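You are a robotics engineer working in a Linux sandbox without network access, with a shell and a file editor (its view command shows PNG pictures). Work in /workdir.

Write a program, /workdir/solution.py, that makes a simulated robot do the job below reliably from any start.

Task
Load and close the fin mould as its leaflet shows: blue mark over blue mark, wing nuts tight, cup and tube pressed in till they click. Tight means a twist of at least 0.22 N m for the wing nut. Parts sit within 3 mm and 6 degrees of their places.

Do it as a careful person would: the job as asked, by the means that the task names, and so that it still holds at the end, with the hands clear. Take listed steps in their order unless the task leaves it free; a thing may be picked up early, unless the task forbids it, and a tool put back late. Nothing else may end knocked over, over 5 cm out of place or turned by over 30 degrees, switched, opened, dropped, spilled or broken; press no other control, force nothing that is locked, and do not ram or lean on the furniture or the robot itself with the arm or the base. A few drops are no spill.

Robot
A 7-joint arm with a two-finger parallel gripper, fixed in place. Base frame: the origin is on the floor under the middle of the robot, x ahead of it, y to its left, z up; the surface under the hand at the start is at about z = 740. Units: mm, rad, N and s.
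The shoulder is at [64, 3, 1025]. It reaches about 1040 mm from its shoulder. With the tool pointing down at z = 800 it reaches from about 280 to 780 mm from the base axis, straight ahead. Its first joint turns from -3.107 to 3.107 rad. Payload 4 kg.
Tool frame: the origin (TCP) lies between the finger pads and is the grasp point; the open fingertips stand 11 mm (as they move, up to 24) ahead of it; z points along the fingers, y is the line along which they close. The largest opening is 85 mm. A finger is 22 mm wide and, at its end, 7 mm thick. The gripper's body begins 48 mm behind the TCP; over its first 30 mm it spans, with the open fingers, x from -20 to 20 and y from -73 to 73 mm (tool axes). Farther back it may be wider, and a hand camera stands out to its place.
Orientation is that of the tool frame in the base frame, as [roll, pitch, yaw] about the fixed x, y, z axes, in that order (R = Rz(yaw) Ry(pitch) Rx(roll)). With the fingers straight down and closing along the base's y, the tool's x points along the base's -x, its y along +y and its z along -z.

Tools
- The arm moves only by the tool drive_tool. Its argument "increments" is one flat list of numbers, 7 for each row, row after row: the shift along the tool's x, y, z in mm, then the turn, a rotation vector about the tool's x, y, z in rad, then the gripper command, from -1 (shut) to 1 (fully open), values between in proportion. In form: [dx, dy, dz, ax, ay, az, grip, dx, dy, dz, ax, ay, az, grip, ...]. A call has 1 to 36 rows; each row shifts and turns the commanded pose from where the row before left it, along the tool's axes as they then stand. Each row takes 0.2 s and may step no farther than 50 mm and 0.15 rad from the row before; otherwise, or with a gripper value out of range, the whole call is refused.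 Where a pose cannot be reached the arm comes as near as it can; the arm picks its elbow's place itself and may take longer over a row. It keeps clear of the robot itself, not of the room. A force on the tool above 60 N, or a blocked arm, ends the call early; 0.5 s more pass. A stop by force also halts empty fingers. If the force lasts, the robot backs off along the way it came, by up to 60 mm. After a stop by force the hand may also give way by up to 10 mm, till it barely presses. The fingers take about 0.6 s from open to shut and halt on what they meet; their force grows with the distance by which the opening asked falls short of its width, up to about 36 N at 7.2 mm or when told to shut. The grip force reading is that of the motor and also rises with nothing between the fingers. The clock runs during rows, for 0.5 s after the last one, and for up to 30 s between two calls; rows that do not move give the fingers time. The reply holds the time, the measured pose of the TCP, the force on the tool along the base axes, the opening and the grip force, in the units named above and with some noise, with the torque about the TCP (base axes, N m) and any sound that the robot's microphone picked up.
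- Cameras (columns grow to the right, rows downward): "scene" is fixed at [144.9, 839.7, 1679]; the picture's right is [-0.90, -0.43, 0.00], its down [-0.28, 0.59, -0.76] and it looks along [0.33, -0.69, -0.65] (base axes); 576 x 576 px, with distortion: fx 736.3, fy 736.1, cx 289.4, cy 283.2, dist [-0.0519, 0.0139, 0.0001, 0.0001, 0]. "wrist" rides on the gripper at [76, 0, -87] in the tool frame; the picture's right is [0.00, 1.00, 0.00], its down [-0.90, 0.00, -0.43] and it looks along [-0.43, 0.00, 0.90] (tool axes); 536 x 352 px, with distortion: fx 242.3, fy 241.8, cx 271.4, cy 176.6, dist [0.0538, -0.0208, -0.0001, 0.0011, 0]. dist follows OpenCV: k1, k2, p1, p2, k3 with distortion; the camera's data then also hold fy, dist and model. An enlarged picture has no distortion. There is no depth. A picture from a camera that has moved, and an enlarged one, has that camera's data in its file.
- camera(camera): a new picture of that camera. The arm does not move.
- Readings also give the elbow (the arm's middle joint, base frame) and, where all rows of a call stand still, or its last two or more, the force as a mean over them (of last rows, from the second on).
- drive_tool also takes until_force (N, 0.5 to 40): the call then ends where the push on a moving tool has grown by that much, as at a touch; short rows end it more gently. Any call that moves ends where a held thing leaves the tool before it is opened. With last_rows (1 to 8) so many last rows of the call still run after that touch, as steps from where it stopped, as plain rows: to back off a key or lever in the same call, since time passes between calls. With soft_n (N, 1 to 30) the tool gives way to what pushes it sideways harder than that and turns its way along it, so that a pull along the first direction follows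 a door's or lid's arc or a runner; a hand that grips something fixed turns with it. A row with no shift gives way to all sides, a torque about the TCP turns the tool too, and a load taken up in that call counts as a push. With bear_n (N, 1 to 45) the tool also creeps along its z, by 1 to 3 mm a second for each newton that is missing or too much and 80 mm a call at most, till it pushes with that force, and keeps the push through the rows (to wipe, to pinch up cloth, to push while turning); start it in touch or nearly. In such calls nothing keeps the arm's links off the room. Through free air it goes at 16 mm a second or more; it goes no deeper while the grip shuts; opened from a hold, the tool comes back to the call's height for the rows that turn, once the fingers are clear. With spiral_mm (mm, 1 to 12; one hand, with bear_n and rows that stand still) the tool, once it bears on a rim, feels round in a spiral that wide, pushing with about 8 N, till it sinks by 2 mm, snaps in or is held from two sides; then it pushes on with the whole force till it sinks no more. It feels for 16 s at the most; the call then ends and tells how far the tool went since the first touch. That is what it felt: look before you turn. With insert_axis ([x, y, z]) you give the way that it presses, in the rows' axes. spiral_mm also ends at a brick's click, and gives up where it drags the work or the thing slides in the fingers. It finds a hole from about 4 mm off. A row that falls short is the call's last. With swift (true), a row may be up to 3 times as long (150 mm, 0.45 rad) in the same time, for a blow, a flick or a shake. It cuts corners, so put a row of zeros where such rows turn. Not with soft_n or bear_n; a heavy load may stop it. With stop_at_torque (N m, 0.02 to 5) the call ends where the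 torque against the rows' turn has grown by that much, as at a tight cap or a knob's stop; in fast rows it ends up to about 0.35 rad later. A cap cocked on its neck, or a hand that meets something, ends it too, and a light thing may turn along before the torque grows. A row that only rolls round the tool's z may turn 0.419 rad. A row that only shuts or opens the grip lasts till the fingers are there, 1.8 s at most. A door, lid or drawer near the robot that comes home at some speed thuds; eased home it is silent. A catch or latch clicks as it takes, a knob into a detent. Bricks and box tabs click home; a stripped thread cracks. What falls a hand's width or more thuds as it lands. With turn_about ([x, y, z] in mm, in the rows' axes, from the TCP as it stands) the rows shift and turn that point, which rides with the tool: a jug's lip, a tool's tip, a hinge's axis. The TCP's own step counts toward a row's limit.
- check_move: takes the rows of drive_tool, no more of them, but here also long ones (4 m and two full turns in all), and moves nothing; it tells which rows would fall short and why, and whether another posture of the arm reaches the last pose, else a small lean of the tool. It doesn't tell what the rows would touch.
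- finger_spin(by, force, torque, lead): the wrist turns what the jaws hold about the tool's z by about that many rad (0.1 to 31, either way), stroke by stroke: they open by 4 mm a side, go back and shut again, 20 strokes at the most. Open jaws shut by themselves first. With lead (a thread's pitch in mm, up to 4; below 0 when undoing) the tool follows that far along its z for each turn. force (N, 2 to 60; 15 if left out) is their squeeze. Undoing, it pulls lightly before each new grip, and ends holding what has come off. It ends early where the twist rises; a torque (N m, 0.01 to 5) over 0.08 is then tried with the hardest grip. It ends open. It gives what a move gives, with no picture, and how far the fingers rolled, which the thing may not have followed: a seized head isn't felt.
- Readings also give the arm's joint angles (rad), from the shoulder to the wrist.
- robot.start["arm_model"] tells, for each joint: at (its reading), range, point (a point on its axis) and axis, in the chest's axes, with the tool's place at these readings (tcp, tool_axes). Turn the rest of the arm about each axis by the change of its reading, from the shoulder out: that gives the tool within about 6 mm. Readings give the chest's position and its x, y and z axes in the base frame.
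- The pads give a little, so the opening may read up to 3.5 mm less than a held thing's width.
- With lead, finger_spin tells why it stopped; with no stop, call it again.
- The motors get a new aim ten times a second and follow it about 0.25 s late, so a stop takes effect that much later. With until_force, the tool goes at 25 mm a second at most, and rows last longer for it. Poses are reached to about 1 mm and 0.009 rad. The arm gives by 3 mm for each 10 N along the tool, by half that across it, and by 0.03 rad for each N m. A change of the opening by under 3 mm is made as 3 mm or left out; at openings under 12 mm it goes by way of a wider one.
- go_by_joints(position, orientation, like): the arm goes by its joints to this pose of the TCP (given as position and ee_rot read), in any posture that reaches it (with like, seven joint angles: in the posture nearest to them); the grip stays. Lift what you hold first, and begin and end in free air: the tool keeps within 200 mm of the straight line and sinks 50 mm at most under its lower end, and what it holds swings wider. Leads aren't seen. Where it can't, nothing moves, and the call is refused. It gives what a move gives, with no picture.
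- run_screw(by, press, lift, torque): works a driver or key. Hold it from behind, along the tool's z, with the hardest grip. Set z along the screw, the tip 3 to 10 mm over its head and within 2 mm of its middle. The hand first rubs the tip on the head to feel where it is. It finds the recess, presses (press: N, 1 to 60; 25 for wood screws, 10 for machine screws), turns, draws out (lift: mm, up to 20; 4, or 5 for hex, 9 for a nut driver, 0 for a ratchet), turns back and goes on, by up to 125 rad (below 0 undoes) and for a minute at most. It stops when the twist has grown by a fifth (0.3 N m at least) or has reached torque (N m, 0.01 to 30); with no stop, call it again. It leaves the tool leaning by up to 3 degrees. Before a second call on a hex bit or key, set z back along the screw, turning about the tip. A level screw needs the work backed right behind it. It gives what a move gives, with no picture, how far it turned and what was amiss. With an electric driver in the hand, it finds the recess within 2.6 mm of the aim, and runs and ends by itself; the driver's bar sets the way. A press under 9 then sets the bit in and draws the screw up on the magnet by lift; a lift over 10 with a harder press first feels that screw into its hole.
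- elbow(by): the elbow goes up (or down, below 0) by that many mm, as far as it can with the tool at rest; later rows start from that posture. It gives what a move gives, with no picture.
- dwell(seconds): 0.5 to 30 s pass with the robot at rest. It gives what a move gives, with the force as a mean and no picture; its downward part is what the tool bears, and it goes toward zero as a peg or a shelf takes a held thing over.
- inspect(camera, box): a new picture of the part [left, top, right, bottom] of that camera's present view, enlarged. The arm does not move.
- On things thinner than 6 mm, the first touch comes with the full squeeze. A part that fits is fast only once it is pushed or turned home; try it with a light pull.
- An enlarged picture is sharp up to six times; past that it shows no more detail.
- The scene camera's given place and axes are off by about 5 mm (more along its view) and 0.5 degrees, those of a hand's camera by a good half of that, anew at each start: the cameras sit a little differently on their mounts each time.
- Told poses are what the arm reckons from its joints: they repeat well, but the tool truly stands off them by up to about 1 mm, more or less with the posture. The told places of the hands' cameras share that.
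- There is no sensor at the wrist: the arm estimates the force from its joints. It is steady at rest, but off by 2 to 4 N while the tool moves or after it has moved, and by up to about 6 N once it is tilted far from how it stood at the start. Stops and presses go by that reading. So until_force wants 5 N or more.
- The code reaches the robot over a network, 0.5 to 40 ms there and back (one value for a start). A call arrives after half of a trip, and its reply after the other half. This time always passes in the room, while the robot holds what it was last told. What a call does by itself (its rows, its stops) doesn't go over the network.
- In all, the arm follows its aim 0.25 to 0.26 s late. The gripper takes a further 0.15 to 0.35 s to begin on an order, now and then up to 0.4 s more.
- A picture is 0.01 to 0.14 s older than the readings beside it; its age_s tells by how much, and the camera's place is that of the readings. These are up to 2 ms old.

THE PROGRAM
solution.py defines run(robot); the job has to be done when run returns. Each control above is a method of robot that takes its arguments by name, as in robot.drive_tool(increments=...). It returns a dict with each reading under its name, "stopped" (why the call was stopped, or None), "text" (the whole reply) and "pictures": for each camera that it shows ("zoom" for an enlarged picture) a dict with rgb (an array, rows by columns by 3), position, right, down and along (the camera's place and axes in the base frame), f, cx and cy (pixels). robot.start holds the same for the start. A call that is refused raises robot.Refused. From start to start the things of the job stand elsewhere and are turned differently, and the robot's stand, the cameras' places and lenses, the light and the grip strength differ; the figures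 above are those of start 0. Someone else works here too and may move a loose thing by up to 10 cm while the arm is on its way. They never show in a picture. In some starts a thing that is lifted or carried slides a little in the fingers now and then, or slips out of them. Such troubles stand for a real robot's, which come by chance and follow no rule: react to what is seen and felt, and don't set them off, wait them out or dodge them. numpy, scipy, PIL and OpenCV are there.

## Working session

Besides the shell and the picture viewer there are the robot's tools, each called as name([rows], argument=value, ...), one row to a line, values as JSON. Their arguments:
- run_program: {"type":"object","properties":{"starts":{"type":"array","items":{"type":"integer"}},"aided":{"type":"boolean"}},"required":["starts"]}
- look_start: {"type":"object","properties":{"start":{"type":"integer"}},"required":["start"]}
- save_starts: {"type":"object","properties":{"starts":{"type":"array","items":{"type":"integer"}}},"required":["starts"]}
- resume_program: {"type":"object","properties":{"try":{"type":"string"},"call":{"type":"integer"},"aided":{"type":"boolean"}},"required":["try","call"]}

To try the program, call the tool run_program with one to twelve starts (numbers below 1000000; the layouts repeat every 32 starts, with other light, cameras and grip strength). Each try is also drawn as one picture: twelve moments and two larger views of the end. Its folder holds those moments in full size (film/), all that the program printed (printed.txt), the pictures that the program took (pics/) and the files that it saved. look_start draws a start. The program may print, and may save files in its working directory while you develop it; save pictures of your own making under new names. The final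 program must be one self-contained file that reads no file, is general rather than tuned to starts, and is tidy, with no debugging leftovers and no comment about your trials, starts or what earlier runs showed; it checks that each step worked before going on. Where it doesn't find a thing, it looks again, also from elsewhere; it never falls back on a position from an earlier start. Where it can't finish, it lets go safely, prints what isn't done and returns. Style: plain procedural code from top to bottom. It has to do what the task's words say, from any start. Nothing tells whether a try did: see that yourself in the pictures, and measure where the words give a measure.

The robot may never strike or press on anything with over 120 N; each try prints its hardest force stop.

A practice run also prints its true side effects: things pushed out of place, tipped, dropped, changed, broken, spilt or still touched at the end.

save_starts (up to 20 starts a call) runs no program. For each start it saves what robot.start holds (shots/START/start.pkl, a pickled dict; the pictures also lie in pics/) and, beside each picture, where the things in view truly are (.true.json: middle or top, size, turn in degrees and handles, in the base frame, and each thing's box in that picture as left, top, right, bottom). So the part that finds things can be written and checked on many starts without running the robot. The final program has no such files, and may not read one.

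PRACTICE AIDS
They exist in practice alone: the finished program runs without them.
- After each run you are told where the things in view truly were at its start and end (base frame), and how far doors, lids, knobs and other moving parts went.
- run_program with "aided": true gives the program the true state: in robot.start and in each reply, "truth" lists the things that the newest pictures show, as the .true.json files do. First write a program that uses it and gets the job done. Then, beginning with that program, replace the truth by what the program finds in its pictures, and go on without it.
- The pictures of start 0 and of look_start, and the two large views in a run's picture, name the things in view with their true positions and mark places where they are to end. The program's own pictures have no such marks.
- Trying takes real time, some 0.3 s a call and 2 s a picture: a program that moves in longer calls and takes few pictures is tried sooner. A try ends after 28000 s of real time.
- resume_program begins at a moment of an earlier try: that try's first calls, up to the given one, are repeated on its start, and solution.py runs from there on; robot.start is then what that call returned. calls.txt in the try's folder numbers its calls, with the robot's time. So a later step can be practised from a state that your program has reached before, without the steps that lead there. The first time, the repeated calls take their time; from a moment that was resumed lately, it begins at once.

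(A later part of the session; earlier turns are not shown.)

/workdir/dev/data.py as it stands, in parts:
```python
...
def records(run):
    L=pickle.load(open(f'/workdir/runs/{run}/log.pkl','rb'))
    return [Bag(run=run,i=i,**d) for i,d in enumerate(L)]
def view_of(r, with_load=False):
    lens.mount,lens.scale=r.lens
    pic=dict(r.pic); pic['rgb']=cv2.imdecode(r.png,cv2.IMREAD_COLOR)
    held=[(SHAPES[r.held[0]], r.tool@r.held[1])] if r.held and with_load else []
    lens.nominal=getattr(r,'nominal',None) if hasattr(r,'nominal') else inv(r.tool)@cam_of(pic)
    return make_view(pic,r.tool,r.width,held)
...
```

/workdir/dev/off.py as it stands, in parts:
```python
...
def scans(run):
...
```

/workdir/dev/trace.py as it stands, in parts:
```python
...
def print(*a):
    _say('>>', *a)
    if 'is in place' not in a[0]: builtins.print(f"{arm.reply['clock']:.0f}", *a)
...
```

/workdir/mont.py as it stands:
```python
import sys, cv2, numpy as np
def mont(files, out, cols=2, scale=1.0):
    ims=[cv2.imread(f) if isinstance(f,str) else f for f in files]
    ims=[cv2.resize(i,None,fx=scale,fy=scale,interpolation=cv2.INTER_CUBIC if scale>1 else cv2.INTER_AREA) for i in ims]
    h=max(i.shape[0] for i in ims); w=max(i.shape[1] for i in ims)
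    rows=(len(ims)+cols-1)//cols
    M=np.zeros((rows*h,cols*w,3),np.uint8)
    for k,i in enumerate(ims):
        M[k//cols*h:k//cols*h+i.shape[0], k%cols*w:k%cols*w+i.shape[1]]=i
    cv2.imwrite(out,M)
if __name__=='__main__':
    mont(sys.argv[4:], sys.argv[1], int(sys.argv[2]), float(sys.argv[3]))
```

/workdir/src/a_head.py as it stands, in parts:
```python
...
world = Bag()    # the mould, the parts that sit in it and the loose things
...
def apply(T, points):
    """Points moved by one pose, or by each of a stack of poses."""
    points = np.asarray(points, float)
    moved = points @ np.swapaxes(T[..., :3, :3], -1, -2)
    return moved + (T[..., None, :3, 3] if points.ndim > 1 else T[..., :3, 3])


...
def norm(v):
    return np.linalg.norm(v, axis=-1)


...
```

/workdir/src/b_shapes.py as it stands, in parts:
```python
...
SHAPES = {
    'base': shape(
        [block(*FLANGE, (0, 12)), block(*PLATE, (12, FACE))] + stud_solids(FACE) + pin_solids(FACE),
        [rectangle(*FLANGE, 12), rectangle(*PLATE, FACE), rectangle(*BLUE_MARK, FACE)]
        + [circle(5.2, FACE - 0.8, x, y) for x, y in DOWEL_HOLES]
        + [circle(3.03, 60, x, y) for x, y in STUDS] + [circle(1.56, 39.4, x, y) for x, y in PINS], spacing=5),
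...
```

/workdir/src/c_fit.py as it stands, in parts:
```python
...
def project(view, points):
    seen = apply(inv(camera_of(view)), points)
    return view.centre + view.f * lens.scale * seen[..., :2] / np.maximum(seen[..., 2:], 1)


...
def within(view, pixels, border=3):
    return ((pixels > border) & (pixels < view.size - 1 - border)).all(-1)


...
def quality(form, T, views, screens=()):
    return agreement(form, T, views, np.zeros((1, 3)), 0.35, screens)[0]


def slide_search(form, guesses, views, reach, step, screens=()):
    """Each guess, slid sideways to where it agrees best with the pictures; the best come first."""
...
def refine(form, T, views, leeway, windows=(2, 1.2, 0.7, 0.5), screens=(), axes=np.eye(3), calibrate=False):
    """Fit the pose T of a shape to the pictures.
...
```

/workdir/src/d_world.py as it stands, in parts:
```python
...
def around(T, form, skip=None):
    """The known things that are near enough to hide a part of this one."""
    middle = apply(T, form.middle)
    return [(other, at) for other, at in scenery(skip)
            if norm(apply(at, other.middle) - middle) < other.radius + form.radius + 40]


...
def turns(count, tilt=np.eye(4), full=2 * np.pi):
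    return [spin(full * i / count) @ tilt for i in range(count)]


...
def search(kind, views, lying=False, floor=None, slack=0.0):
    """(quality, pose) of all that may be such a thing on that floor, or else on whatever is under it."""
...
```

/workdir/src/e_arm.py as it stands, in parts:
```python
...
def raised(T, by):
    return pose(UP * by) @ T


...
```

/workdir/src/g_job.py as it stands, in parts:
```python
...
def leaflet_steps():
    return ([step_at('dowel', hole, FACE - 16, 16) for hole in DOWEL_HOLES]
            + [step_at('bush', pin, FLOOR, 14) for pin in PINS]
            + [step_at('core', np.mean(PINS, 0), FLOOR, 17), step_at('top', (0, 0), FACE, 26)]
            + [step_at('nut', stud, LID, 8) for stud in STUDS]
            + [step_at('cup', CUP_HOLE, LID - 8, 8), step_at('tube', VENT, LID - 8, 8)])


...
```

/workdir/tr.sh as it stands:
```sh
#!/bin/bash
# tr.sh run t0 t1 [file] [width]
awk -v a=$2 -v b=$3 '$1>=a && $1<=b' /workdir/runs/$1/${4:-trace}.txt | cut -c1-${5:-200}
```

```bash
cd /workdir; ./tr.sh 020_start3 560 700 trace 190 | grep -v "aim(" | head -50; echo; ./tr.sh 020_start15 290 340 trace 190 | head -50
```

```text
 564.6   recheck(nut[487.7,-90.2,752.1 h-27 t63.0],..,1.50) -> None q0.67 n145 #43
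 566.6   lower(31.80,7,5) -> False [479.0,-107.8,766.0 h-117 t41.8] F[-2.1, 0.9, 0.4] Tz-0.12 w56.3 q[ 0.1  1.  -0.4]
 572.0   measure_load() -> None [-6.84  0.12 23.23] z[ 0.97  0.   -0.25] x[ 0.   -1.   -0.01] w41.9 q0.63 n138 #44
 573.2 take(nut[487.7,-90.2,752.1 h-27 t63.0],way(c6.20 w42 o56 pick[478.3,-108.4,765.2 h-117 t42.0] place[570.2,286.1,768.5 h120 t40.6]),..) -> None [478.5,-108.2,784.9 h-117 t41.3] F[-2.5,
 581.9   measure_load() -> None [-6.95 -0.18 23.14] z[ 0.97  0.01 -0.25] x[ 0.01 -1.    0.  ] w41.9 q0.65 n140 #45
 584.4   lower(12,6) -> False [570.3,286.5,769.0 h121 t41.0] F[-2.4, -0.3, 2.2] Tz0.06 w41.9 q[-0.7  1.1  1.9]
 586.6 put_down([565.0,295.0,746.5 h-150 t34.4]) -> None 
 586.6 plan_move(nut[565.1,295.0,740.0 h-150 t0.0],..,True,-1) -> way(c0.54 w15 o29 pick[565.1,295.0,769.1 h30 t0.0] place[482.0,-21.5,821.1 h119 t0.0]) 
 590.5   recheck(nut[565.1,295.0,740.0 h-150 t0.0],..,6) -> None q0.65 n155 #46
 593.4   lower(34.89,7,5) -> False [565.6,292.9,768.9 h29 t0.1] F[0.7, 0.4, -0.2] Tz0.05 w29.1 q[0.1 0.9 0.1]
 595.4   measure_load() -> None [-0.7   0.01 29.19] z[-0. -0. -1.] x[-1.   -0.01  0.  ] w15.2 q0.64 n114 #47
 596.6 take(nut[565.1,295.0,740.0 h-150 t0.0],way(c0.54 w15 o29 pick[565.1,295.0,769.1 h30 t0.0] place[482.0,-21.5,821.1 h119 t0.0]),..) -> None [566.0,293.7,792.1 h29 t0.1] F[-1.4, -0.4, -2
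 601.6   measure_load() -> None [-1.04  0.01 29.93] z[-0. -0. -1.] x[-1.   -0.01  0.  ] w15.2 q0.58 n114 #48
 601.6   fit_mould(..) -> True [492.0,71.8,740.0 h-91 t0.0] q0.71 n158 #49
 606.7   lower(8,6,2) -> True [481.4,-21.1,830.6 h119 t0.2] F[-0.6, 0.7, 1.0] Tz-0.03 w15.2 q[-0.3  0.7  1.9]
 626.4 start_thread(nut) -> False [481.4,-22.8,838.7 h119 t0.2] F[-0.1, 1.9, -10.6] Tz0.07 w15.2 q[-0.3  0.7  1.9]
 627.2   measure_load() -> None [-1.31  0.12 31.42] z[-0. -0. -1.] x[-1.   -0.01  0.  ] w15.2 q0.62 n113 #50
 627.2   fit_mould(..) -> False [492.0,71.8,740.0 h-91 t0.0] q0.28 n160 #51
 627.2 >> At the nut: the mould is not where it was
 634.5     !! heard: thud | stopped in row 5: the held thing left the tool; the commanded pose is now the measured one [569.5,293.5,906.2 h30 t0.7] F[-2.5, 0.7, -0.3] Tz0.04 w0.0 q[0.1 1.2 0
 634.5 >> While putting back: the nut slipped out of the fingers
 642.4 unwind() -> None 
 658.8   fit_mould(..) -> False [492.0,71.8,740.0 h-91 t0.0] q0.00 n0 #52
 679.2       recheck FAILED q0.38 n8 #53
 679.2   borne_out(nut[589.0,236.4,762.3 h-165 t72.2]) -> False 
 682.3     recheck(nut[570.4,255.2,792.2 h-129 t0.0],..,6,3) -> None q0.68 n152 #54
 682.3   borne_out(nut[570.4,255.2,792.2 h-129 t0.0]) -> True 
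 682.3 survey() -> None cup[510.9,-191.4,756.8 h22 t89.9] tube[618.5,-208.0,750.0 h-45 t0.0] block[621.4,-188.2,740.0 h-98 t0.0] bush[436.2,-183.8,739.6 h36 t0.0] bush[628.9,136.1,739.6 h-43
 685.4   fit_mould(..,..) -> True [556.1,350.3,740.0 h-77 t0.0] q0.82 n191 #55
 685.4 find_in_seat(nut) -> [568.8,256.8,800.6 h51 t0.5] dz 8.6 proud 8.7 q0.70 n147 #56

 300.6     recheck(nut[738.4,114.9,791.8 h129 t0.0],..,6,3) -> None q0.69 n151 #24
 300.6   borne_out(nut[738.4,114.9,791.8 h129 t0.0]) -> True 
 300.6 survey() -> None cup[467.1,-79.4,756.0 h-80 t88.9] tube[707.6,-257.4,750.0 h4 t0.0] block[703.8,-237.4,740.0 h-80 t0.0] bush[574.0,-258.1,739.6 h22 t0.0] bush[504.2,-165.4,739.6 h28 t
 304.4 recheck(nut[737.9,115.2,792.9 h130 t0.0],..,6,3) -> None q0.72 n152 #25
 304.4 plan_move(nut[737.7,115.1,792.8 h129 t0.0],..,True,0) -> way(c2.73 w15 o29 pick[737.7,115.1,821.9 h-51 t0.0] place[738.0,115.3,821.1 h121 t0.0]) 
 307.9   recheck(nut[737.7,115.1,792.8 h129 t0.0],..,1.50) -> None q0.67 n152 #26
 313.8   lower(35.39,7,5) -> False [738.3,115.5,822.0 h-51 t0.2] F[0.4, 0.7, 2.9] Tz0.13 w29.3 q[ 0.4  1.4 -0.9]
 318.6   measure_load() -> None [ 0.22 -0.01 29.01] z[-0.01 -0.01 -1.  ] x[-1.    0.    0.01] w15.2 q0.53 n111 #27
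 319.8 take(nut[737.7,115.1,792.8 h129 t0.0],way(c2.73 w15 o29 pick[737.7,115.1,821.9 h-51 t0.0] place[738.0,115.3,821.1 h121 t0.0]),..) -> None [735.4,114.5,833.8 h-51 t1.0] F[-0.5, 1.3, -9
 325.6   measure_load() -> None [-0.48  0.09 30.49] z[-0.01 -0.01 -1.  ] x[-1.   -0.02  0.01] w15.2 q0.53 n109 #28
 325.6   fit_mould(..) -> True [646.3,105.6,740.0 h-180 t0.0] q0.54 n166 #29
 329.4     !! stops so far: 1 | stopped in row 5: the arm was blocked; the commanded pose is now the measured one [728.7,114.1,869.1 h120 t6.5] F[0.0, 1.9, -9.8] Tz0.17 w10.4 q[-0.1  1.7  1.
 329.4 >> At the nut: the nut slipped out of the fingers
 330.3 !! stops so far: 1 [728.2,114.9,871.8 h120 t6.5] F[3.5, 4.2, -3.3] Tz0.19 w0.0 q[-0.1  1.8  1.9]
 331.3   !! stops so far: 1 | stopped in row 1: the held thing left the tool; the commanded pose is now the measured one [727.4,114.4,892.0 h120 t6.5] F[0.1, 0.9, 0.3] Tz0.14 w0.0 q[-0.1  1.
 331.3 >> At the nut: stopped in row 1: the held thing left the tool; the commanded pose is now the measured one
 332.2 !! stops so far: 1 [727.3,114.4,891.5 h120 t6.6] F[0.0, 0.0, 0.2] Tz0.12 w0.0 q[-0.1  1.9  1.9]
 333.1   !! out of reach, approached as far as the arm can: row 1 (row 1: joint 4 at its end (1 is at the shoulder); short by 8.0 mm and 0.0 rad) | stops so far: 1 [726.0,113.9,908.9 h120 t6
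 335.3   !! stops so far: 1 [600.2,113.8,908.0 h120 t6.4] F[0.2, -0.3, 2.1] Tz0.13 w0.0 q[-0.1  1.3  1.8]
 337.2   !! stops so far: 1 [519.8,-0.3,1000.4 h90 t0.1] F[-0.1, 1.5, 1.2] Tz0.02 w0.0 q[-0.   1.2  1.6]
 337.2 unwind() -> None 
 338.7   !! stops so far: 1 [519.9,-0.3,1000.3 h90 t0.1] F[-0.1, 1.5, 1.3] Tz0.01 w85.1 q[-0.   1.2  1.6]
```

```bash
cd /workdir && ./tr.sh 020_start3 601 635 detail 200 | grep -v TRUTH; echo; ./tr.sh 020_start15 225 300 trace 230 | cut -c1-230; python3 mont.py v/m.png 4 0.7 runs/020_start3/o04[89]*.jpg runs/020_start3/o05[01]*.jpg runs/020_start15/o02[3-9]*.jpg
```

```text
 601.6 travel [481.3,-21.1,838.6 h119 t0.2] F[-0.5, 0.2, -0.3] Tz0.08 w15.2 q[-0.3  0.7  1.9] g44.4 
 602.8 aim/settle/glide [481.9,-21.0,833.2 h119 t0.2] F[-0.9, 1.2, 0.2] Tz-0.04 w15.2 q[-0.3  0.7  1.9] g43.8 
 603.7 aim/settle/glide [480.6,-21.3,832.2 h119 t0.4] F[-0.8, 0.6, 0.2] Tz0.02 w15.2 q[-0.3  0.7  1.9] g43.8 
 604.6 aim/settle/glide [481.7,-21.0,833.3 h119 t0.4] F[-1.6, 0.2, -0.3] Tz-0.03 w15.2 q[-0.3  0.7  1.9] g43.3 
 605.5 aim/settle/glide [481.8,-20.9,833.3 h119 t0.2] F[-0.8, -0.9, 0.5] Tz0.0 w15.2 q[-0.3  0.7  1.9] g43.7 
 606.7 start_thread/lower/glide [481.4,-21.1,830.6 h119 t0.2] F[-0.6, 0.7, 1.0] Tz-0.03 w15.2 q[-0.3  0.7  1.9] g43.5 stopped in row 3: the force on the tool changed by as much a
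 614.4 start_thread [481.6,-22.8,827.8 h-100 t0.2] F[-1.5, 0.9, -4.0] Tz0.06 w15.2 q[ 0.7  0.8 -1.1] g43.7 
 615.7 start_thread [481.2,-22.7,827.7 h-125 t0.2] F[-1.2, 0.3, -3.0] Tz0.03 w15.2 q[ 0.8  0.9 -1.5] g44.0 
 616.4 start_thread [481.2,-22.7,827.8 h-125 t0.2] F[0.1, 0.3, -8.0] Tz0.01 w15.2 q[ 0.8  0.9 -1.5] g43.9 
 617.7 start_thread/glide [481.2,-21.1,832.6 h-125 t0.1] F[-0.9, 4.3, -12.4] Tz-0.05 w15.2 q[ 0.9  0.9 -1.5] g43.9 
 625.5 start_thread/travel [481.2,-22.2,839.5 h119 t0.3] F[0.4, 3.9, -12.2] Tz0.0 w15.2 q[-0.3  0.7  1.9] g44.2 
 626.4 start_thread/travel [481.4,-22.8,838.7 h119 t0.2] F[-0.1, 1.9, -10.6] Tz0.07 w15.2 q[-0.3  0.7  1.9] g43.9 
 627.2 glide [481.1,-22.0,840.2 h119 t0.6] F[-1.1, -0.9, -10.0] Tz-0.01 w15.2 q[-0.3  0.7  1.9] g44.0 
 632.8 clear_hand/put_down/travel [575.4,280.5,826.2 h30 t0.8] F[-11.6, -27.6, 47.1] Tz0.21 w15.2 q[0.1 1.  0.1] g43.7 
 634.5 clear_hand/put_down/travel/unwind/glide [569.5,293.5,906.2 h30 t0.7] F[-2.5, 0.7, -0.3] Tz0.04 w0.0 q[0.1 1.2 0.1] g31.7 stopped in row 5: the held thing left the tool; the commande

 228.7 fit_mould(..) -> True [644.2,106.6,740.0 h-179 t0.0] q0.85 n155 #17
 230.8   measure_load() -> None [ 1.74 -0.06 48.58] z[ 0. -0. -1.] x[-1. -0. -0.] w18.1 q0.85 n180 #18
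 233.1 aim(top,0,0) -> None 
 235.6   lower(29.42,6) -> False [642.4,106.2,822.5 h1 t0.1] F[1.6, 1.2, -3.0] Tz0.15 w18.1 q[ 0.2  1.  -0. ]
 235.6 sink(top) -> True left -0.1
 241.5   fit_mould(..,..) -> True [643.8,106.1,740.0 h-179 t0.0] q0.81 n264 #19
 241.5 find_in_seat(top) -> [644.5,106.7,774.9 h-179 t0.1] dz 0.9 proud 1.0 q0.81 n430 #20
 241.5 >> The top is in place.
 241.5 plan_move(nut[677.1,-11.3,740.0 h89 t0.0],..,True,0) -> way(c1.57 w15 o29 pick[677.1,-11.3,769.1 h89 t0.0] place[737.8,115.0,821.1 h121 t0.0]) 
 245.2   recheck(nut[677.1,-11.3,740.0 h89 t0.0],..,6) -> None q0.66 n152 #21
 249.0   lower(34.99,7,5) -> False [676.7,-11.3,768.8 h89 t0.2] F[0.0, 0.4, 2.1] Tz0.1 w28.3 q[-0.1  1.   1.5]
 253.8   measure_load() -> None [-0.51  0.25 28.69] z[-0.   -0.01 -1.  ] x[ 1.  0. -0.] w15.2 q0.63 n107 #22
 255.0 take(nut[677.1,-11.3,740.0 h89 t0.0],way(c1.57 w15 o29 pick[677.1,-11.3,769.1 h89 t0.0] place[737.8,115.0,821.1 h121 t0.0]),..) -> None [676.4,-11.0,791.9 h89 t0.3] F[1.8, 1.6, 0.8] Tz-0.02 w15.2 q[-0.1  1.   1.5]
 260.5 DROP nut 9 13 [737.3,115.3,838.1 h121 t0.7] [([738.0, 114.0, 803.0], 0), ([551.0, -155.0, 751.0], 0)]
 260.5 >> At the nut: the nut was dropped
 266.6 unwind() -> None 
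 283.3   fit_mould(..) -> True [644.1,106.3,740.0 h-179 t0.0] q0.00 n0 #23
```

View /workdir/v/m.png

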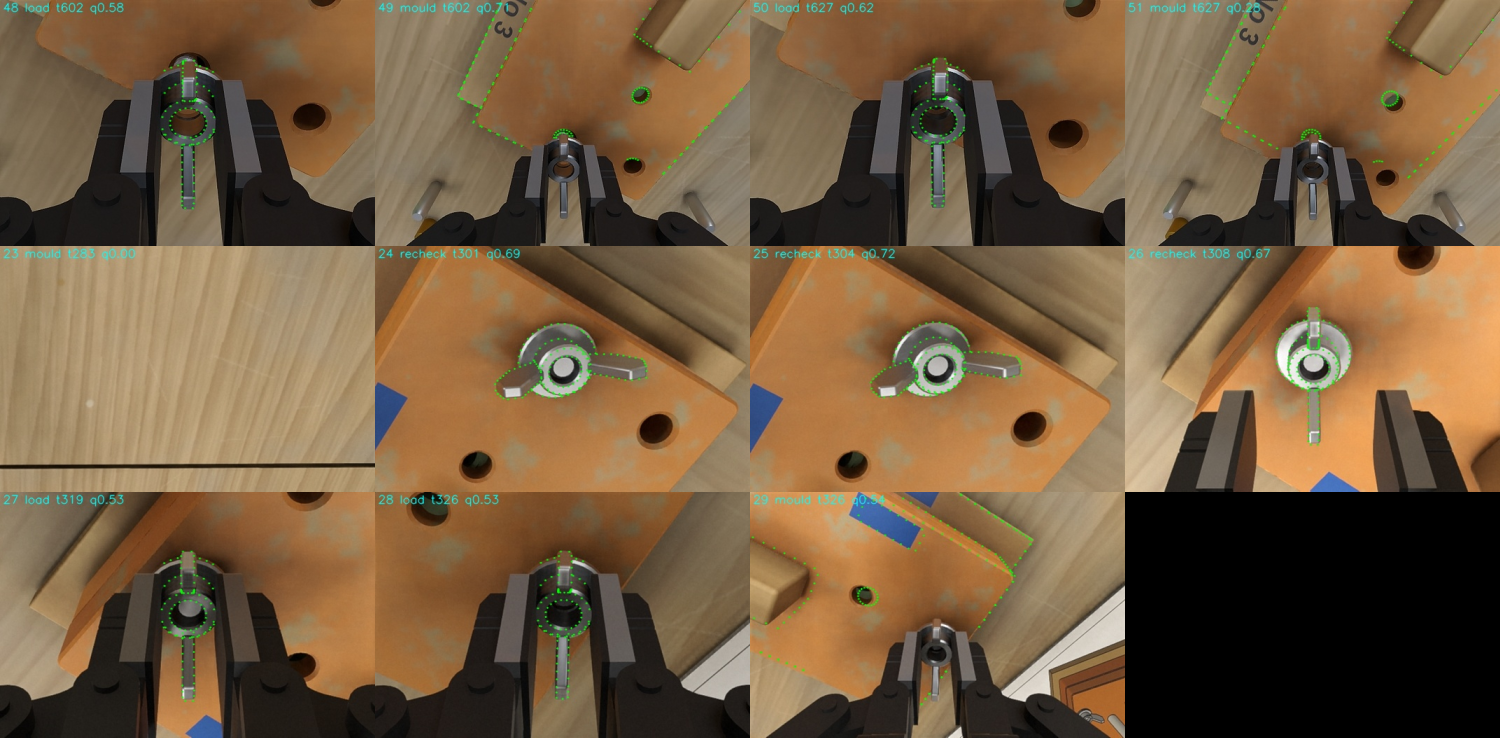

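```bash
cd /workdir && grep -h "DROP" runs/020_*/trace.txt | cut -c1-170; ./tr.sh 020_start16 80 125 trace 200 | cut -c1-200;  ./tr.sh 020_start16 965 1345 trace 200 | grep -v -E "aim|measure_load|fit_mould" | cut -c1-200; python3 - <<'EOF'
import pickle,cv2,numpy as np
exec(open('/workdir/dev/off.py').read())
ims=[]
for run,i,p in (('020_start3',-1,(479,-126,759)),('020_start11',-1,(510,-34,813)),('020_start16',1,(571,-4,756))):
    S=scans(run)[i]; p=np.array(p,float)
    for v in sorted(S,key=lambda v:norm(project(v,p)-v.size/2))[:2]:
        c=project(v,p).astype(int); im=cv2.copyMakeBorder(np.ascontiguousarray(v.rgb[:,:,::-1]),110,110,110,110,0)[c[1]:c[1]+220,c[0]:c[0]+220]; ims.append(im)
cv2.imwrite('v/m.png',np.hstack(ims))
EOF
```

```text
  66.6 DROP core 6 22 [424.3,-172.2,803.2 h-59 t0.2] [([424.0, -219.0, 760.0], 27)]
 165.7 DROP top 5 23 [408.6,209.3,842.1 h15 t0.1] [([411.0, 232.0, 764.0], 0)]
 255.1 DROP nut 12 33 [435.0,-69.7,832.3 h14 t0.0] [([413.0, -87.0, 751.0], 0), ([668.0, -189.0, 751.0], 0)]
 497.7 DROP nut 9 29 [597.1,-145.5,811.4 h3 t0.0] [([490.0, 102.0, 803.0], 0), ([613.0, -154.0, 769.0], 0)]
 750.1   DROP cup 4 39 [577.8,-233.3,838.9 h-46 t1.4] [([499.0, -229.0, 755.0], 90)]
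 897.6 DROP tube 10 14 [513.6,-41.2,853.7 h-89 t0.7] [([510.0, -34.0, 813.0], 35)]
  84.8 DROP core 8 24 [519.9,-72.7,835.9 h-27 t0.4] [([535.0, -113.0, 764.0], 14)]
 189.4 DROP top 4 14 [656.0,164.4,852.9 h-51 t0.0] [([655.0, 208.0, 770.0], 7)]
 310.2 DROP nut 2 14 [618.5,96.3,823.7 h95 t0.2] [([644.0, 79.0, 751.0], 0), ([567.0, -109.0, 751.0], 0)]
 545.5 DROP nut 1 27 [558.2,-95.4,799.8 h-28 t0.1] [([520.0, 159.0, 803.0], 0), ([561.0, -100.0, 751.0], 0)]
 800.6   DROP cup 2 16 [647.4,-120.9,793.2 h12 t2.6] [([682.0, -98.0, 773.0], 90)]
 921.0 DROP tube 1 15 [655.0,-110.4,838.8 h72 t0.2] [([639.0, -139.0, 746.0], 90)]
  70.2 DROP core 8 27 [427.3,-10.6,810.8 h54 t0.1] [([401.0, -49.0, 771.0], 20)]
 216.3 DROP nut 1 35 [453.1,86.4,795.1 h-67 t0.2] [([485.0, -167.0, 751.0], 0), ([454.0, 76.0, 751.0], 0)]
 486.6 DROP nut 10 23 [559.6,54.6,819.6 h99 t0.5] [([544.0, 12.0, 751.0], 0), ([428.0, 245.0, 803.0], 0)]
 756.5   DROP cup 11 22 [468.8,-175.2,809.4 h-84 t37.1] [([438.0, -167.0, 760.0], 0)]
 863.7 DROP tube 4 16 [588.7,97.9,843.1 h5 t0.1] [([595.0, 46.0, 783.0], 0)]
  75.5 DROP core 9 28 [567.1,-103.3,801.5 h-52 t0.1] [([559.0, -117.0, 758.0], 26)]
 178.3 DROP top 1 26 [662.5,274.4,840.0 h152 t5.1] [([664.0, 276.0, 764.0], 0)]
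 260.5 DROP nut 9 13 [737.3,115.3,838.1 h121 t0.7] [([738.0, 114.0, 803.0], 0), ([551.0, -155.0, 751.0], 0)]
 429.6   DROP nut 10 19 [679.6,297.9,814.4 h5 t8.5] [([673.0, 289.0, 808.0], 0), ([551.0, -155.0, 751.0], 0)]
 675.2   DROP cup 4 33 [484.3,-82.0,800.5 h-90 t42.6] [([497.0, -103.0, 755.0], 90)]
 828.7 DROP tube 3 20 [671.3,-126.3,837.6 h36 t7.4] [([676.0, -134.0, 765.0], 0)]
  80.5 DROP core 11 22 [580.8,52.9,834.7 h35 t0.6] [([571.0, -2.0, 756.0], 16)]
 246.8 DROP top 3 13 [518.3,301.4,850.8 h-29 t0.2] [([498.0, 329.0, 764.0], 0)]
 338.4 DROP nut 2 16 [732.7,-28.7,809.7 h79 t0.2] [([738.0, -62.0, 751.0], 0), ([534.0, -152.0, 751.0], 0)]
 603.9 DROP nut 5 33 [532.4,-100.2,801.9 h-40 t0.3] [([710.0, 141.0, 803.0], 0), ([533.0, -112.0, 751.0], 0)]
 871.5   DROP cup 10 29 [517.2,-198.8,804.6 h77 t0.1] [([514.0, -228.0, 760.0], 0)]
 969.5 DROP tube 9 14 [575.3,81.2,855.2 h31 t0.2] [([576.0, 74.0, 798.0], 90)]
  70.7 DROP core 12 19 [478.9,78.4,844.5 h-90 t14.9] [([453.0, 29.0, 783.0], 0)]
 163.1 DROP top 11 18 [376.7,129.0,870.5 h67 t0.3] [([371.0, 178.0, 780.0], 19)]
 267.4   DROP nut 8 25 [465.5,129.6,839.9 h57 t6.5] [([468.0, -97.0, 751.0], 0), ([445.0, 106.0, 803.0], 0)]
 509.6 DROP nut 8 21 [476.7,-51.1,834.7 h69 t0.3] [([483.0, -99.0, 747.0], 118), ([486.0, 166.0, 803.0], 0)]
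 867.2   DROP cup 11 27 [511.8,-131.9,801.2 h22 t45.8] [([479.0, -126.0, 759.0], 37)]
1019.8 DROP tube 10 30 [598.1,68.7,842.9 h68 t0.1] [([601.0, 31.0, 765.0], 0)]
  80.5 DROP core 11 22 [580.8,52.9,834.7 h35 t0.6] [([571.0, -2.0, 756.0], 16)]
  80.5 >> At the core: the core was dropped
  87.7 unwind() -> None 
 107.5   fit_mould(..) -> True [623.3,106.6,740.0 h-165 t0.0] q0.00 n0 #3
 118.3     recheck(core[615.9,13.1,748.9 h-164 t14.1],..,6,3) -> None q0.89 n133 #4
 118.3   borne_out(core[615.9,13.1,748.9 h-164 t14.1]) -> True 
 118.3 survey() -> None top[447.8,374.8,740.0 h107 t0.0] cup[509.3,-248.2,756.2 h-159 t88.3] tube[644.9,-139.6,750.0 h-4 t0.0] block[643.5,-119.8,740.0 h-86 t0.0] nut[745.8,-132.9,740.0 h53 t0.0] nut[
 122.1 recheck(core[615.8,13.7,748.3 h-164 t15.8],..,6,3) -> None q0.87 n133 #5
 122.1 >> At the core: no way to bring the core to the mould
 969.5 DROP tube 9 14 [575.3,81.2,855.2 h31 t0.2] [([576.0, 74.0, 798.0], 90)]
 969.5 >> At the tube: the tube was dropped
 976.6 unwind() -> None 
1010.4     recheck(tube[582.7,50.5,799.5 h21 t89.8],..,6,3) -> None q0.81 n80 #60
1010.4   borne_out(tube[582.7,50.5,799.5 h21 t89.8]) -> True 
1010.4 survey() -> None block[642.9,-119.3,740.0 h-86 t0.0] bush[709.8,-28.4,739.6 h3 t0.0] bush[438.8,80.6,739.6 h-62 t0.0] dowel[549.5,-253.8,740.0 h-83 t0.0] dowel[453.9,-32.4,740.0 h-74 t0.0] core
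1013.7 recheck(tube[582.9,50.0,798.4 h34 t89.3],..,6,3) -> None q0.80 n80 #61
1013.7 plan_move(tube[582.8,49.9,798.6 h18 t89.9],..,False,0) -> way(c6.01 w50 o64 pick[575.8,73.8,815.8 h16 t0.1] place[580.0,280.0,763.7 h76 t0.1]) VIA
1039.9   recheck(tube[582.8,49.9,798.6 h16 t89.9],..,1.50) -> None q0.79 n64 #62
1042.7   lower(28.65,7,5) -> False [575.9,74.6,815.2 h16 t2.3] F[-0.7, 0.3, 0.7] Tz0.11 w64.0 q[0.2 0.9 0.3] CLICK
1049.3 take(tube[582.8,49.9,798.6 h18 t89.9],way(c6.01 w50 o64 pick[575.8,73.8,815.8 h16 t0.1] place[580.0,280.0,763.7 h76 t0.1]),..) -> None [575.6,74.4,832.5 h16 t2.2] F[-0.2, 1.0, -0.6] Tz-0.05 w50
1056.6   lower(12,6) -> False [580.6,279.7,763.9 h76 t0.1] F[-0.5, -0.2, 3.4] Tz0.21 w50.0 q[-0.   0.9  0.8] CLICK
1059.3 put_down([604.3,274.1,746.5 h76 t89.9]) -> None 
1062.1 recheck(tube[604.8,273.7,746.0 h76 t90.0],..,6,3) -> None q0.74 n81 #65
1062.1 plan_move(tube[604.9,274.8,747.7 h77 t88.6],..,False,-1) -> way(c2.31 w13 o27 pick[556.2,286.5,767.4 h167 t46.4] place[569.6,60.0,833.6 h76 t45.0]) 
1066.5   recheck(tube[604.9,274.8,747.7 h-13 t88.6],..,1.50) -> None q0.82 n69 #66
1070.0   lower(21.50,7,5) -> False [556.0,287.7,767.5 h166 t45.8] F[1.3, 1.5, -0.5] Tz-0.08 w27.6 q[0.8 0.1 0.8] CLICK
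1076.2 take(tube[604.9,274.8,747.7 h77 t88.6],way(c2.31 w13 o27 pick[556.2,286.5,767.4 h167 t46.4] place[569.6,60.0,833.6 h76 t45.0]),..) -> None [556.5,285.9,776.9 h165 t45.8] F[-0.2, 2.6, -1.8] Tz-0
1085.8 !! out of reach, approached as far as the arm can: row 27 (row 27: joint 5, 7 at its end (1 is at the shoulder); short by 7.0 mm and 0.105 rad) [582.0,145.4,850.6 h-15 t36.8] F[0.4, 1.0, -0.8] 
1086.5 !! out of reach, approached as far as the arm can: row 1 (row 1: joint 5, 7 at its end (1 is at the shoulder); short by 12.0 mm and 0.122 rad) [581.6,146.6,850.8 h-15 t36.6] F[0.8, 1.0, -0.3] T
1088.8 >> At the tube: it found no way there; nothing moved
1098.5   lower(12,6) -> False [553.4,286.3,766.2 h166 t46.1] F[0.8, 0.0, 1.2] Tz0.1 w12.7 q[ 0.9 -0.1 -0.2] CLICK
1101.0 put_down([604.8,274.6,747.1 h13 t89.4]) -> None 
1112.7 unwind() -> None 
1132.9 survey() -> None block[643.5,-119.5,740.0 h-86 t0.0] bush[710.5,-27.9,739.6 h2 t0.0] bush[438.9,81.2,739.6 h-63 t0.0] dowel[549.9,-253.9,740.0 h-83 t0.0] dowel[454.3,-32.5,740.0 h-74 t0.0] core
1140.6 recheck(tube[602.7,275.0,748.4 h60 t88.9],..,6,3) -> None q0.76 n65 #70
1140.6 plan_move(tube[602.7,275.1,746.3 h75 t89.9],..,False,4) -> way(c3.83 w13 o27 pick[554.2,286.2,767.2 h167 t45.1] place[591.8,365.5,789.6 h-30 t45.0]) VIA
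1166.8   recheck(tube[602.7,275.1,746.3 h-13 t89.9],..,1.50) -> None q0.81 n69 #71
1170.3   lower(21.16,7,5) -> False [554.3,287.4,767.5 h167 t44.8] F[-0.1, 1.6, -1.1] Tz0.0 w26.7 q[0.6 0.2 0.5] CLICK
1176.2 take(tube[602.7,275.1,746.3 h75 t89.9],way(c3.83 w13 o27 pick[554.2,286.2,767.2 h167 t45.1] place[591.8,365.5,789.6 h-30 t45.0]),..) -> None [553.9,285.5,775.4 h167 t45.2] F[-0.9, 1.4, -0.8] Tz
1182.7   !! stopped in row 31: the held thing left the tool; the commanded pose is now the measured one [593.4,366.3,815.2 h-30 t44.5] F[-1.0, 2.3, -0.1] Tz-0.12 w0.0 q[ 0.9  0.8 -1.4] CLICK
1182.7 >> At the tube: the tube slipped out of the fingers
1195.5 unwind() -> None 
1230.0     recheck(tube[603.0,342.5,748.0 h-148 t88.2],..,6,3) -> None q0.79 n73 #74
1230.0   borne_out(tube[603.0,342.5,748.0 h-148 t88.2]) -> True 
1230.0 survey() -> None block[643.2,-119.5,740.0 h-86 t0.0] bush[710.0,-28.4,739.6 h2 t0.0] bush[439.0,80.2,739.6 h-60 t0.0] dowel[549.7,-253.5,740.0 h-83 t0.0] dowel[454.2,-32.7,740.0 h-74 t0.0] core
1233.2 recheck(tube[603.3,342.3,746.5 h-58 t89.9],..,6,3) -> None q0.81 n73 #75
1233.2 plan_move(tube[603.4,342.2,746.7 h-54 t90.0],..,False,0) -> way(c3.97 w13 o27 pick[634.8,366.9,767.3 h38 t0.0] place[547.9,279.9,767.1 h98 t0.0]) VIA
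1255.5   recheck(tube[603.4,342.2,746.7 h-142 t90.0],..,1.50) -> None q0.75 n79 #76
1260.1   lower(28.35,7,5) -> False [634.8,366.8,767.3 h38 t1.1] F[0.5, 0.0, -1.0] Tz0.04 w26.7 q[0.1 1.2 0.1] CLICK
1266.4 take(tube[603.4,342.2,746.7 h-54 t90.0],way(c3.97 w13 o27 pick[634.8,366.9,767.3 h38 t0.0] place[547.9,279.9,767.1 h98 t0.0]),..) -> None [634.4,366.6,784.2 h38 t1.0] F[-0.4, 0.4, 0.0] Tz-0.05 
1273.6   lower(12,6) -> False [547.5,279.5,767.3 h98 t0.1] F[-1.0, -0.1, 3.2] Tz0.12 w12.7 q[-0.2  0.8  1.1] CLICK
1276.5 put_down([553.6,240.3,746.5 h-82 t90.0]) -> None 
1279.7 recheck(tube[553.5,240.3,746.5 h172 t90.0],..,6,3) -> None q0.77 n80 #79
1279.7 plan_move(tube[552.9,240.3,746.5 h23 t89.7],..,False,-1) -> way(c2.23 w13 o27 pick[545.7,289.3,767.7 h98 t44.7] place[569.7,60.1,833.6 h76 t45.0]) 
1283.4   recheck(tube[552.9,240.3,746.5 h98 t89.7],..,1.50) -> None q0.84 n69 #80
1288.8   lower(21.37,7,5) -> False [545.1,288.4,766.7 h98 t44.8] F[-0.1, 1.4, -0.7] Tz-0.03 w26.7 q[0.1 1.6 0.8] CLICK
1294.7 take(tube[552.9,240.3,746.5 h23 t89.7],way(c2.23 w13 o27 pick[545.7,289.3,767.7 h98 t44.7] place[569.7,60.1,833.6 h76 t45.0]),..) -> None [545.3,289.0,776.5 h98 t44.8] F[0.1, 2.3, -0.4] Tz-0.21
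1309.5   lower(10.89,6) -> True [569.0,60.7,841.3 h76 t45.4] F[-0.1, -0.1, 1.2] Tz0.34 w12.5 q[-0.8  0.7  1.8]
1310.8   lower(9.51,12) -> True [569.1,60.2,840.9 h76 t45.7] F[0.0, -0.7, 1.4] Tz0.39 w12.5 q[-0.8  0.7  1.8]
1312.1   lower(10.73,22) -> False [569.8,61.0,841.1 h76 t45.9] F[-3.8, -2.5, 21.6] Tz0.33 w12.5 q[-0.8  0.7  1.8]
1312.1 sink(tube) -> False left 7.9
1320.9   lower(12.75,6) -> True [569.6,61.0,841.4 h76 t45.1] F[-0.4, -0.6, 1.6] Tz0.12 w12.5 q[-0.8  0.7  1.8]
1322.3   lower(9.51,12) -> False [569.4,60.4,834.5 h76 t45.3] F[-0.5, -2.0, 6.1] Tz0.26 w12.5 q[-0.8  0.6  1.8]
1322.3 sink(tube) -> True left 1.1
1329.5 find_in_seat(tube) -> [574.7,80.4,785.3 h-164 t0.2] dz 1.3 proud 1.3 q0.85 n69 #89
1339.4     !! heard: snap [576.7,81.2,857.6 h60 t0.6] F[-3.4, 0.3, 25.8] Tz0.04 w0.0 q[-0.2  0.9  0.8] CLICK
1339.4   lower(22.22,38,2) -> False [576.7,81.2,857.6 h60 t0.6] F[-3.4, 0.3, 25.8] Tz0.04 w0.0 q[-0.2  0.9  0.8] CLICK
1340.7 press(tube,[574.7,80.4,785.3 h-164 t0.2],38) -> None [572.7,80.0,869.8 h60 t0.6] F[0.3, -0.3, -1.8] Tz-0.08 w0.0 q[-0.2  1.   0.8] CLICK
1343.7 find_in_seat(tube) -> [574.9,80.3,784.4 h-165 t0.2] dz 0.4 proud 0.4 q0.83 n69 #91
1343.7 >> The tube is in place.
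1344.9 >> The mould is loaded and closed.
```

View /workdir/v/m.png

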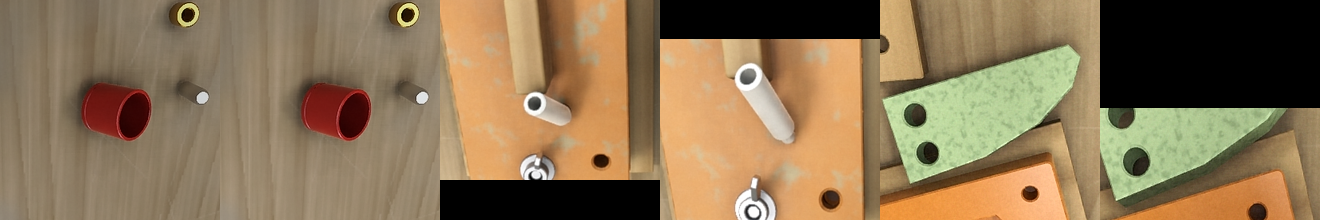

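```bash
cd /workdir && grep -h "find_in_seat" runs/01[5-9]*/trace.txt runs/020*/trace.txt | sed -E 's/.*find_in_seat\((\w+)\).* q([-0-9.]+) n.*/\1 \2/' | python3 -c "
import sys,collections
d=collections.defaultdict(list)
for l in sys.stdin: k,q=l.split(); d[k].append(float(q))
for k,v in d.items(): v.sort(); print(k,len(v),v[:6],v[len(v)//2])"
cat > dev/t38.py <<'EOF'
exec(open('/workdir/dev/data.py').read())
# find_in_seat on seats that are still empty
world.leaflet=[];world.obstacles=[]; res={}
for run in sys.argv[1].split(','):
    R=records(run); steps=leaflet_steps()
    for i,r in enumerate(R):
        if not(r.tag.endswith('find_in_seat/look_twice') and i and R[i-1].tag==r.tag): continue
        views=[view_of(R[i-1]),view_of(r)]; k=len(r.done)
        for j in range(k+1,min(10,k+5)):
            step=steps[j]
            if (j>5)!=(k>=5): continue
            world.mould=r.mould; world.done=steps[:k+1]; world.loose=[]
            form=SHAPES[step.kind]; middle=apply(world.mould@step.seat,form.middle)
            if not all(within(v,project(v,middle),40) for v in views): continue
            look_twice=lambda *a: views; qs=[]; _q=quality
            seat=world.mould@step.seat; screens=around(seat,form)
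            ways=turns(18,full=np.pi) if step.kind=='nut' else turns(1)
            guesses=[raised(seat@way,z) for way in ways for z in np.arange(0,step.depth+1,2)]
            windows=(3,2,1.2,.7,.5) if form.radius>50 else (2,1.2,.7,.5)
            fits=[refine(form,T,views,(1,1,2,.03,.03,.1),windows,screens) for T in slide_search(form,guesses,views,1,1,screens)[:3]]
            res.setdefault(step.kind,[]).append(round(float(max(quality(form,T,views,screens) for T in fits)),2))
for k,v in res.items(): print('empty',k,len(v),sorted(v)[::-1][:8])
EOF
python3 dev/t38.py 018_start1,018_start2,018_start9,018_start18,020_start12,020_start13
```

```text
dowel 34 [0.61, 0.63, 0.64, 0.65, 0.65, 0.65] 0.69
bush 30 [0.66, 0.66, 0.68, 0.68, 0.68, 0.69] 0.76
core 18 [0.78, 0.8, 0.8, 0.82, 0.82, 0.83] 0.84
top 20 [0.68, 0.72, 0.73, 0.73, 0.75, 0.75] 0.8
nut 73 [0.48, 0.57, 0.58, 0.59, 0.6, 0.6] 0.69
cup 30 [0.84, 0.85, 0.85, 0.86, 0.86, 0.86] 0.87
tube 31 [0.03, 0.15, 0.18, 0.69, 0.71, 0.75] 0.8
empty bush 7 [0.11, 0.09, 0.08, 0.07, 0.05, 0.05, 0.03]
empty core 8 [0.68, 0.64, 0.59, 0.57, 0.54, 0.44, 0.43, 0.42]
empty top 12 [0.42, 0.4, 0.39, 0.38, 0.32, 0.31, 0.31, 0.31]
empty nut 12 [0.24, 0.21, 0.21, 0.21, 0.19, 0.18, 0.17, 0.17]
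empty cup 24 [0.14, 0.13, 0.12, 0.11, 0.1, 0.1, 0.09, 0.09]
empty tube 24 [0.15, 0.15, 0.13, 0.13, 0.12, 0.12, 0.12, 0.11]
```

```bash
cd /workdir && python3 - <<'EOF'
import glob,re
for f in sorted(glob.glob('runs/01[7-8]*/detail.txt')+glob.glob('runs/020*/detail.txt')):
    L=[l for l in open(f) if 'TRUTH' not in l]; i=0
    while i<len(L):
        if 'start_thread/lower' in L[i]:
            j=i
            while j<len(L) and 'start_thread' in L[j]: j+=1
            out=[]
            for l in L[i-1:j]:
                m=re.search(r'\[[-\d.]+,[-\d.]+,([\d.]+) .*F\[[-\d.]+, [-\d.]+, ([-\d.]+)\]',l); out.append(f"{m[1][1:]}/{m[2]}")
            print(f[5:16],' '.join(out)); i=j
        else: i+=1
EOF
```

```text
017_start0/ 32.9/0.9 27.0/1.7 26.3/4.8 26.3/3.7 26.3/-1.3 26.3/1.5
017_start0/ 32.2/-0.1 28.3/2.0 27.6/2.4 27.6/3.6 27.6/2.1 27.6/1.5
018_start1/ 32.1/-0.6 28.8/-0.2 27.6/2.2 27.5/2.1 27.5/-0.5 27.6/-2.2
018_start1/ 32.9/-2.5 29.3/-2.3 28.5/2.1 28.4/2.0 28.4/-1.7 28.4/-1.4
018_start18 32.2/-0.1 28.5/0.5 27.3/1.5 27.2/3.3 27.2/0.0 27.2/1.5
018_start18 31.7/0.5 28.7/1.7 27.9/2.0 27.8/2.6 27.8/-0.7 27.8/-1.0
018_start2/ 32.9/-1.4 29.0/-0.7 28.3/3.6 28.2/1.5 28.2/-1.7 27.9/-0.8
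018_start2/ 32.1/0.2 28.5/1.3 27.5/2.7 27.4/1.3 27.5/-3.0 27.3/-0.3
018_start4/ 31.5/0.5 28.1/0.1 27.7/2.1 27.6/2.6 27.6/-2.8 27.6/-1.6
018_start4/ 31.8/0.4 29.2/0.0 28.3/2.9 28.2/2.8 28.2/-1.6 28.2/0.6
018_start6/ 31.2/2.9 30.8/1.7 28.8/0.6 28.8/1.7 28.8/-2.8 28.5/-2.8
018_start6/ 32.3/1.4 28.4/1.2 27.5/4.5 27.3/5.7 27.3/1.4 27.4/-0.6
018_start9/ 31.7/-0.4 28.3/0.6 27.4/2.4 27.3/2.3 27.3/-0.8 27.3/0.5
018_start9/ 31.8/-0.5 28.1/-0.4 27.4/2.1 27.3/2.1 27.3/-2.0 27.4/-0.5
020_start11 32.6/-0.2 28.4/0.8 27.2/3.7 27.1/1.8 27.1/-3.7 27.1/-3.3
020_start11 32.3/-0.9 28.9/-0.7 27.7/2.2 27.6/1.8 27.6/-1.9 27.8/-0.6
020_start12 32.4/1.8 28.5/2.4 27.6/4.1 27.5/4.2 27.5/0.5 27.5/2.7
020_start12 31.9/1.4 28.2/2.4 27.4/4.7 27.3/4.2 27.4/-0.6 27.4/0.0
020_start13 31.3/-0.5 27.9/0.3 27.1/4.0 27.0/3.3 27.1/-1.9 27.0/-0.5
020_start13 32.6/-0.4 28.6/0.7 27.6/3.4 27.5/4.0 27.5/-0.1 27.6/-0.5
020_start15 32.3/0.9 29.4/-1.7 28.7/1.8 28.7/-1.0 28.7/-3.0 28.3/2.0
020_start16 31.1/0.1 28.4/1.2 27.4/2.9 27.2/2.5 27.2/-0.1 27.4/1.1
020_start16 31.9/-0.2 28.5/0.5 27.8/3.3 27.7/3.2 27.7/-0.7 27.6/-1.4
020_start3/ 31.7/-0.3 29.2/-1.2 28.5/3.2 28.4/0.5 28.4/-3.7 28.4/-4.1
020_start3/ 33.3/0.5 30.6/1.0 27.8/-4.0 27.7/-3.0 27.8/-8.0 32.6/-12.4 39.5/-12.2 38.7/-10.6
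```

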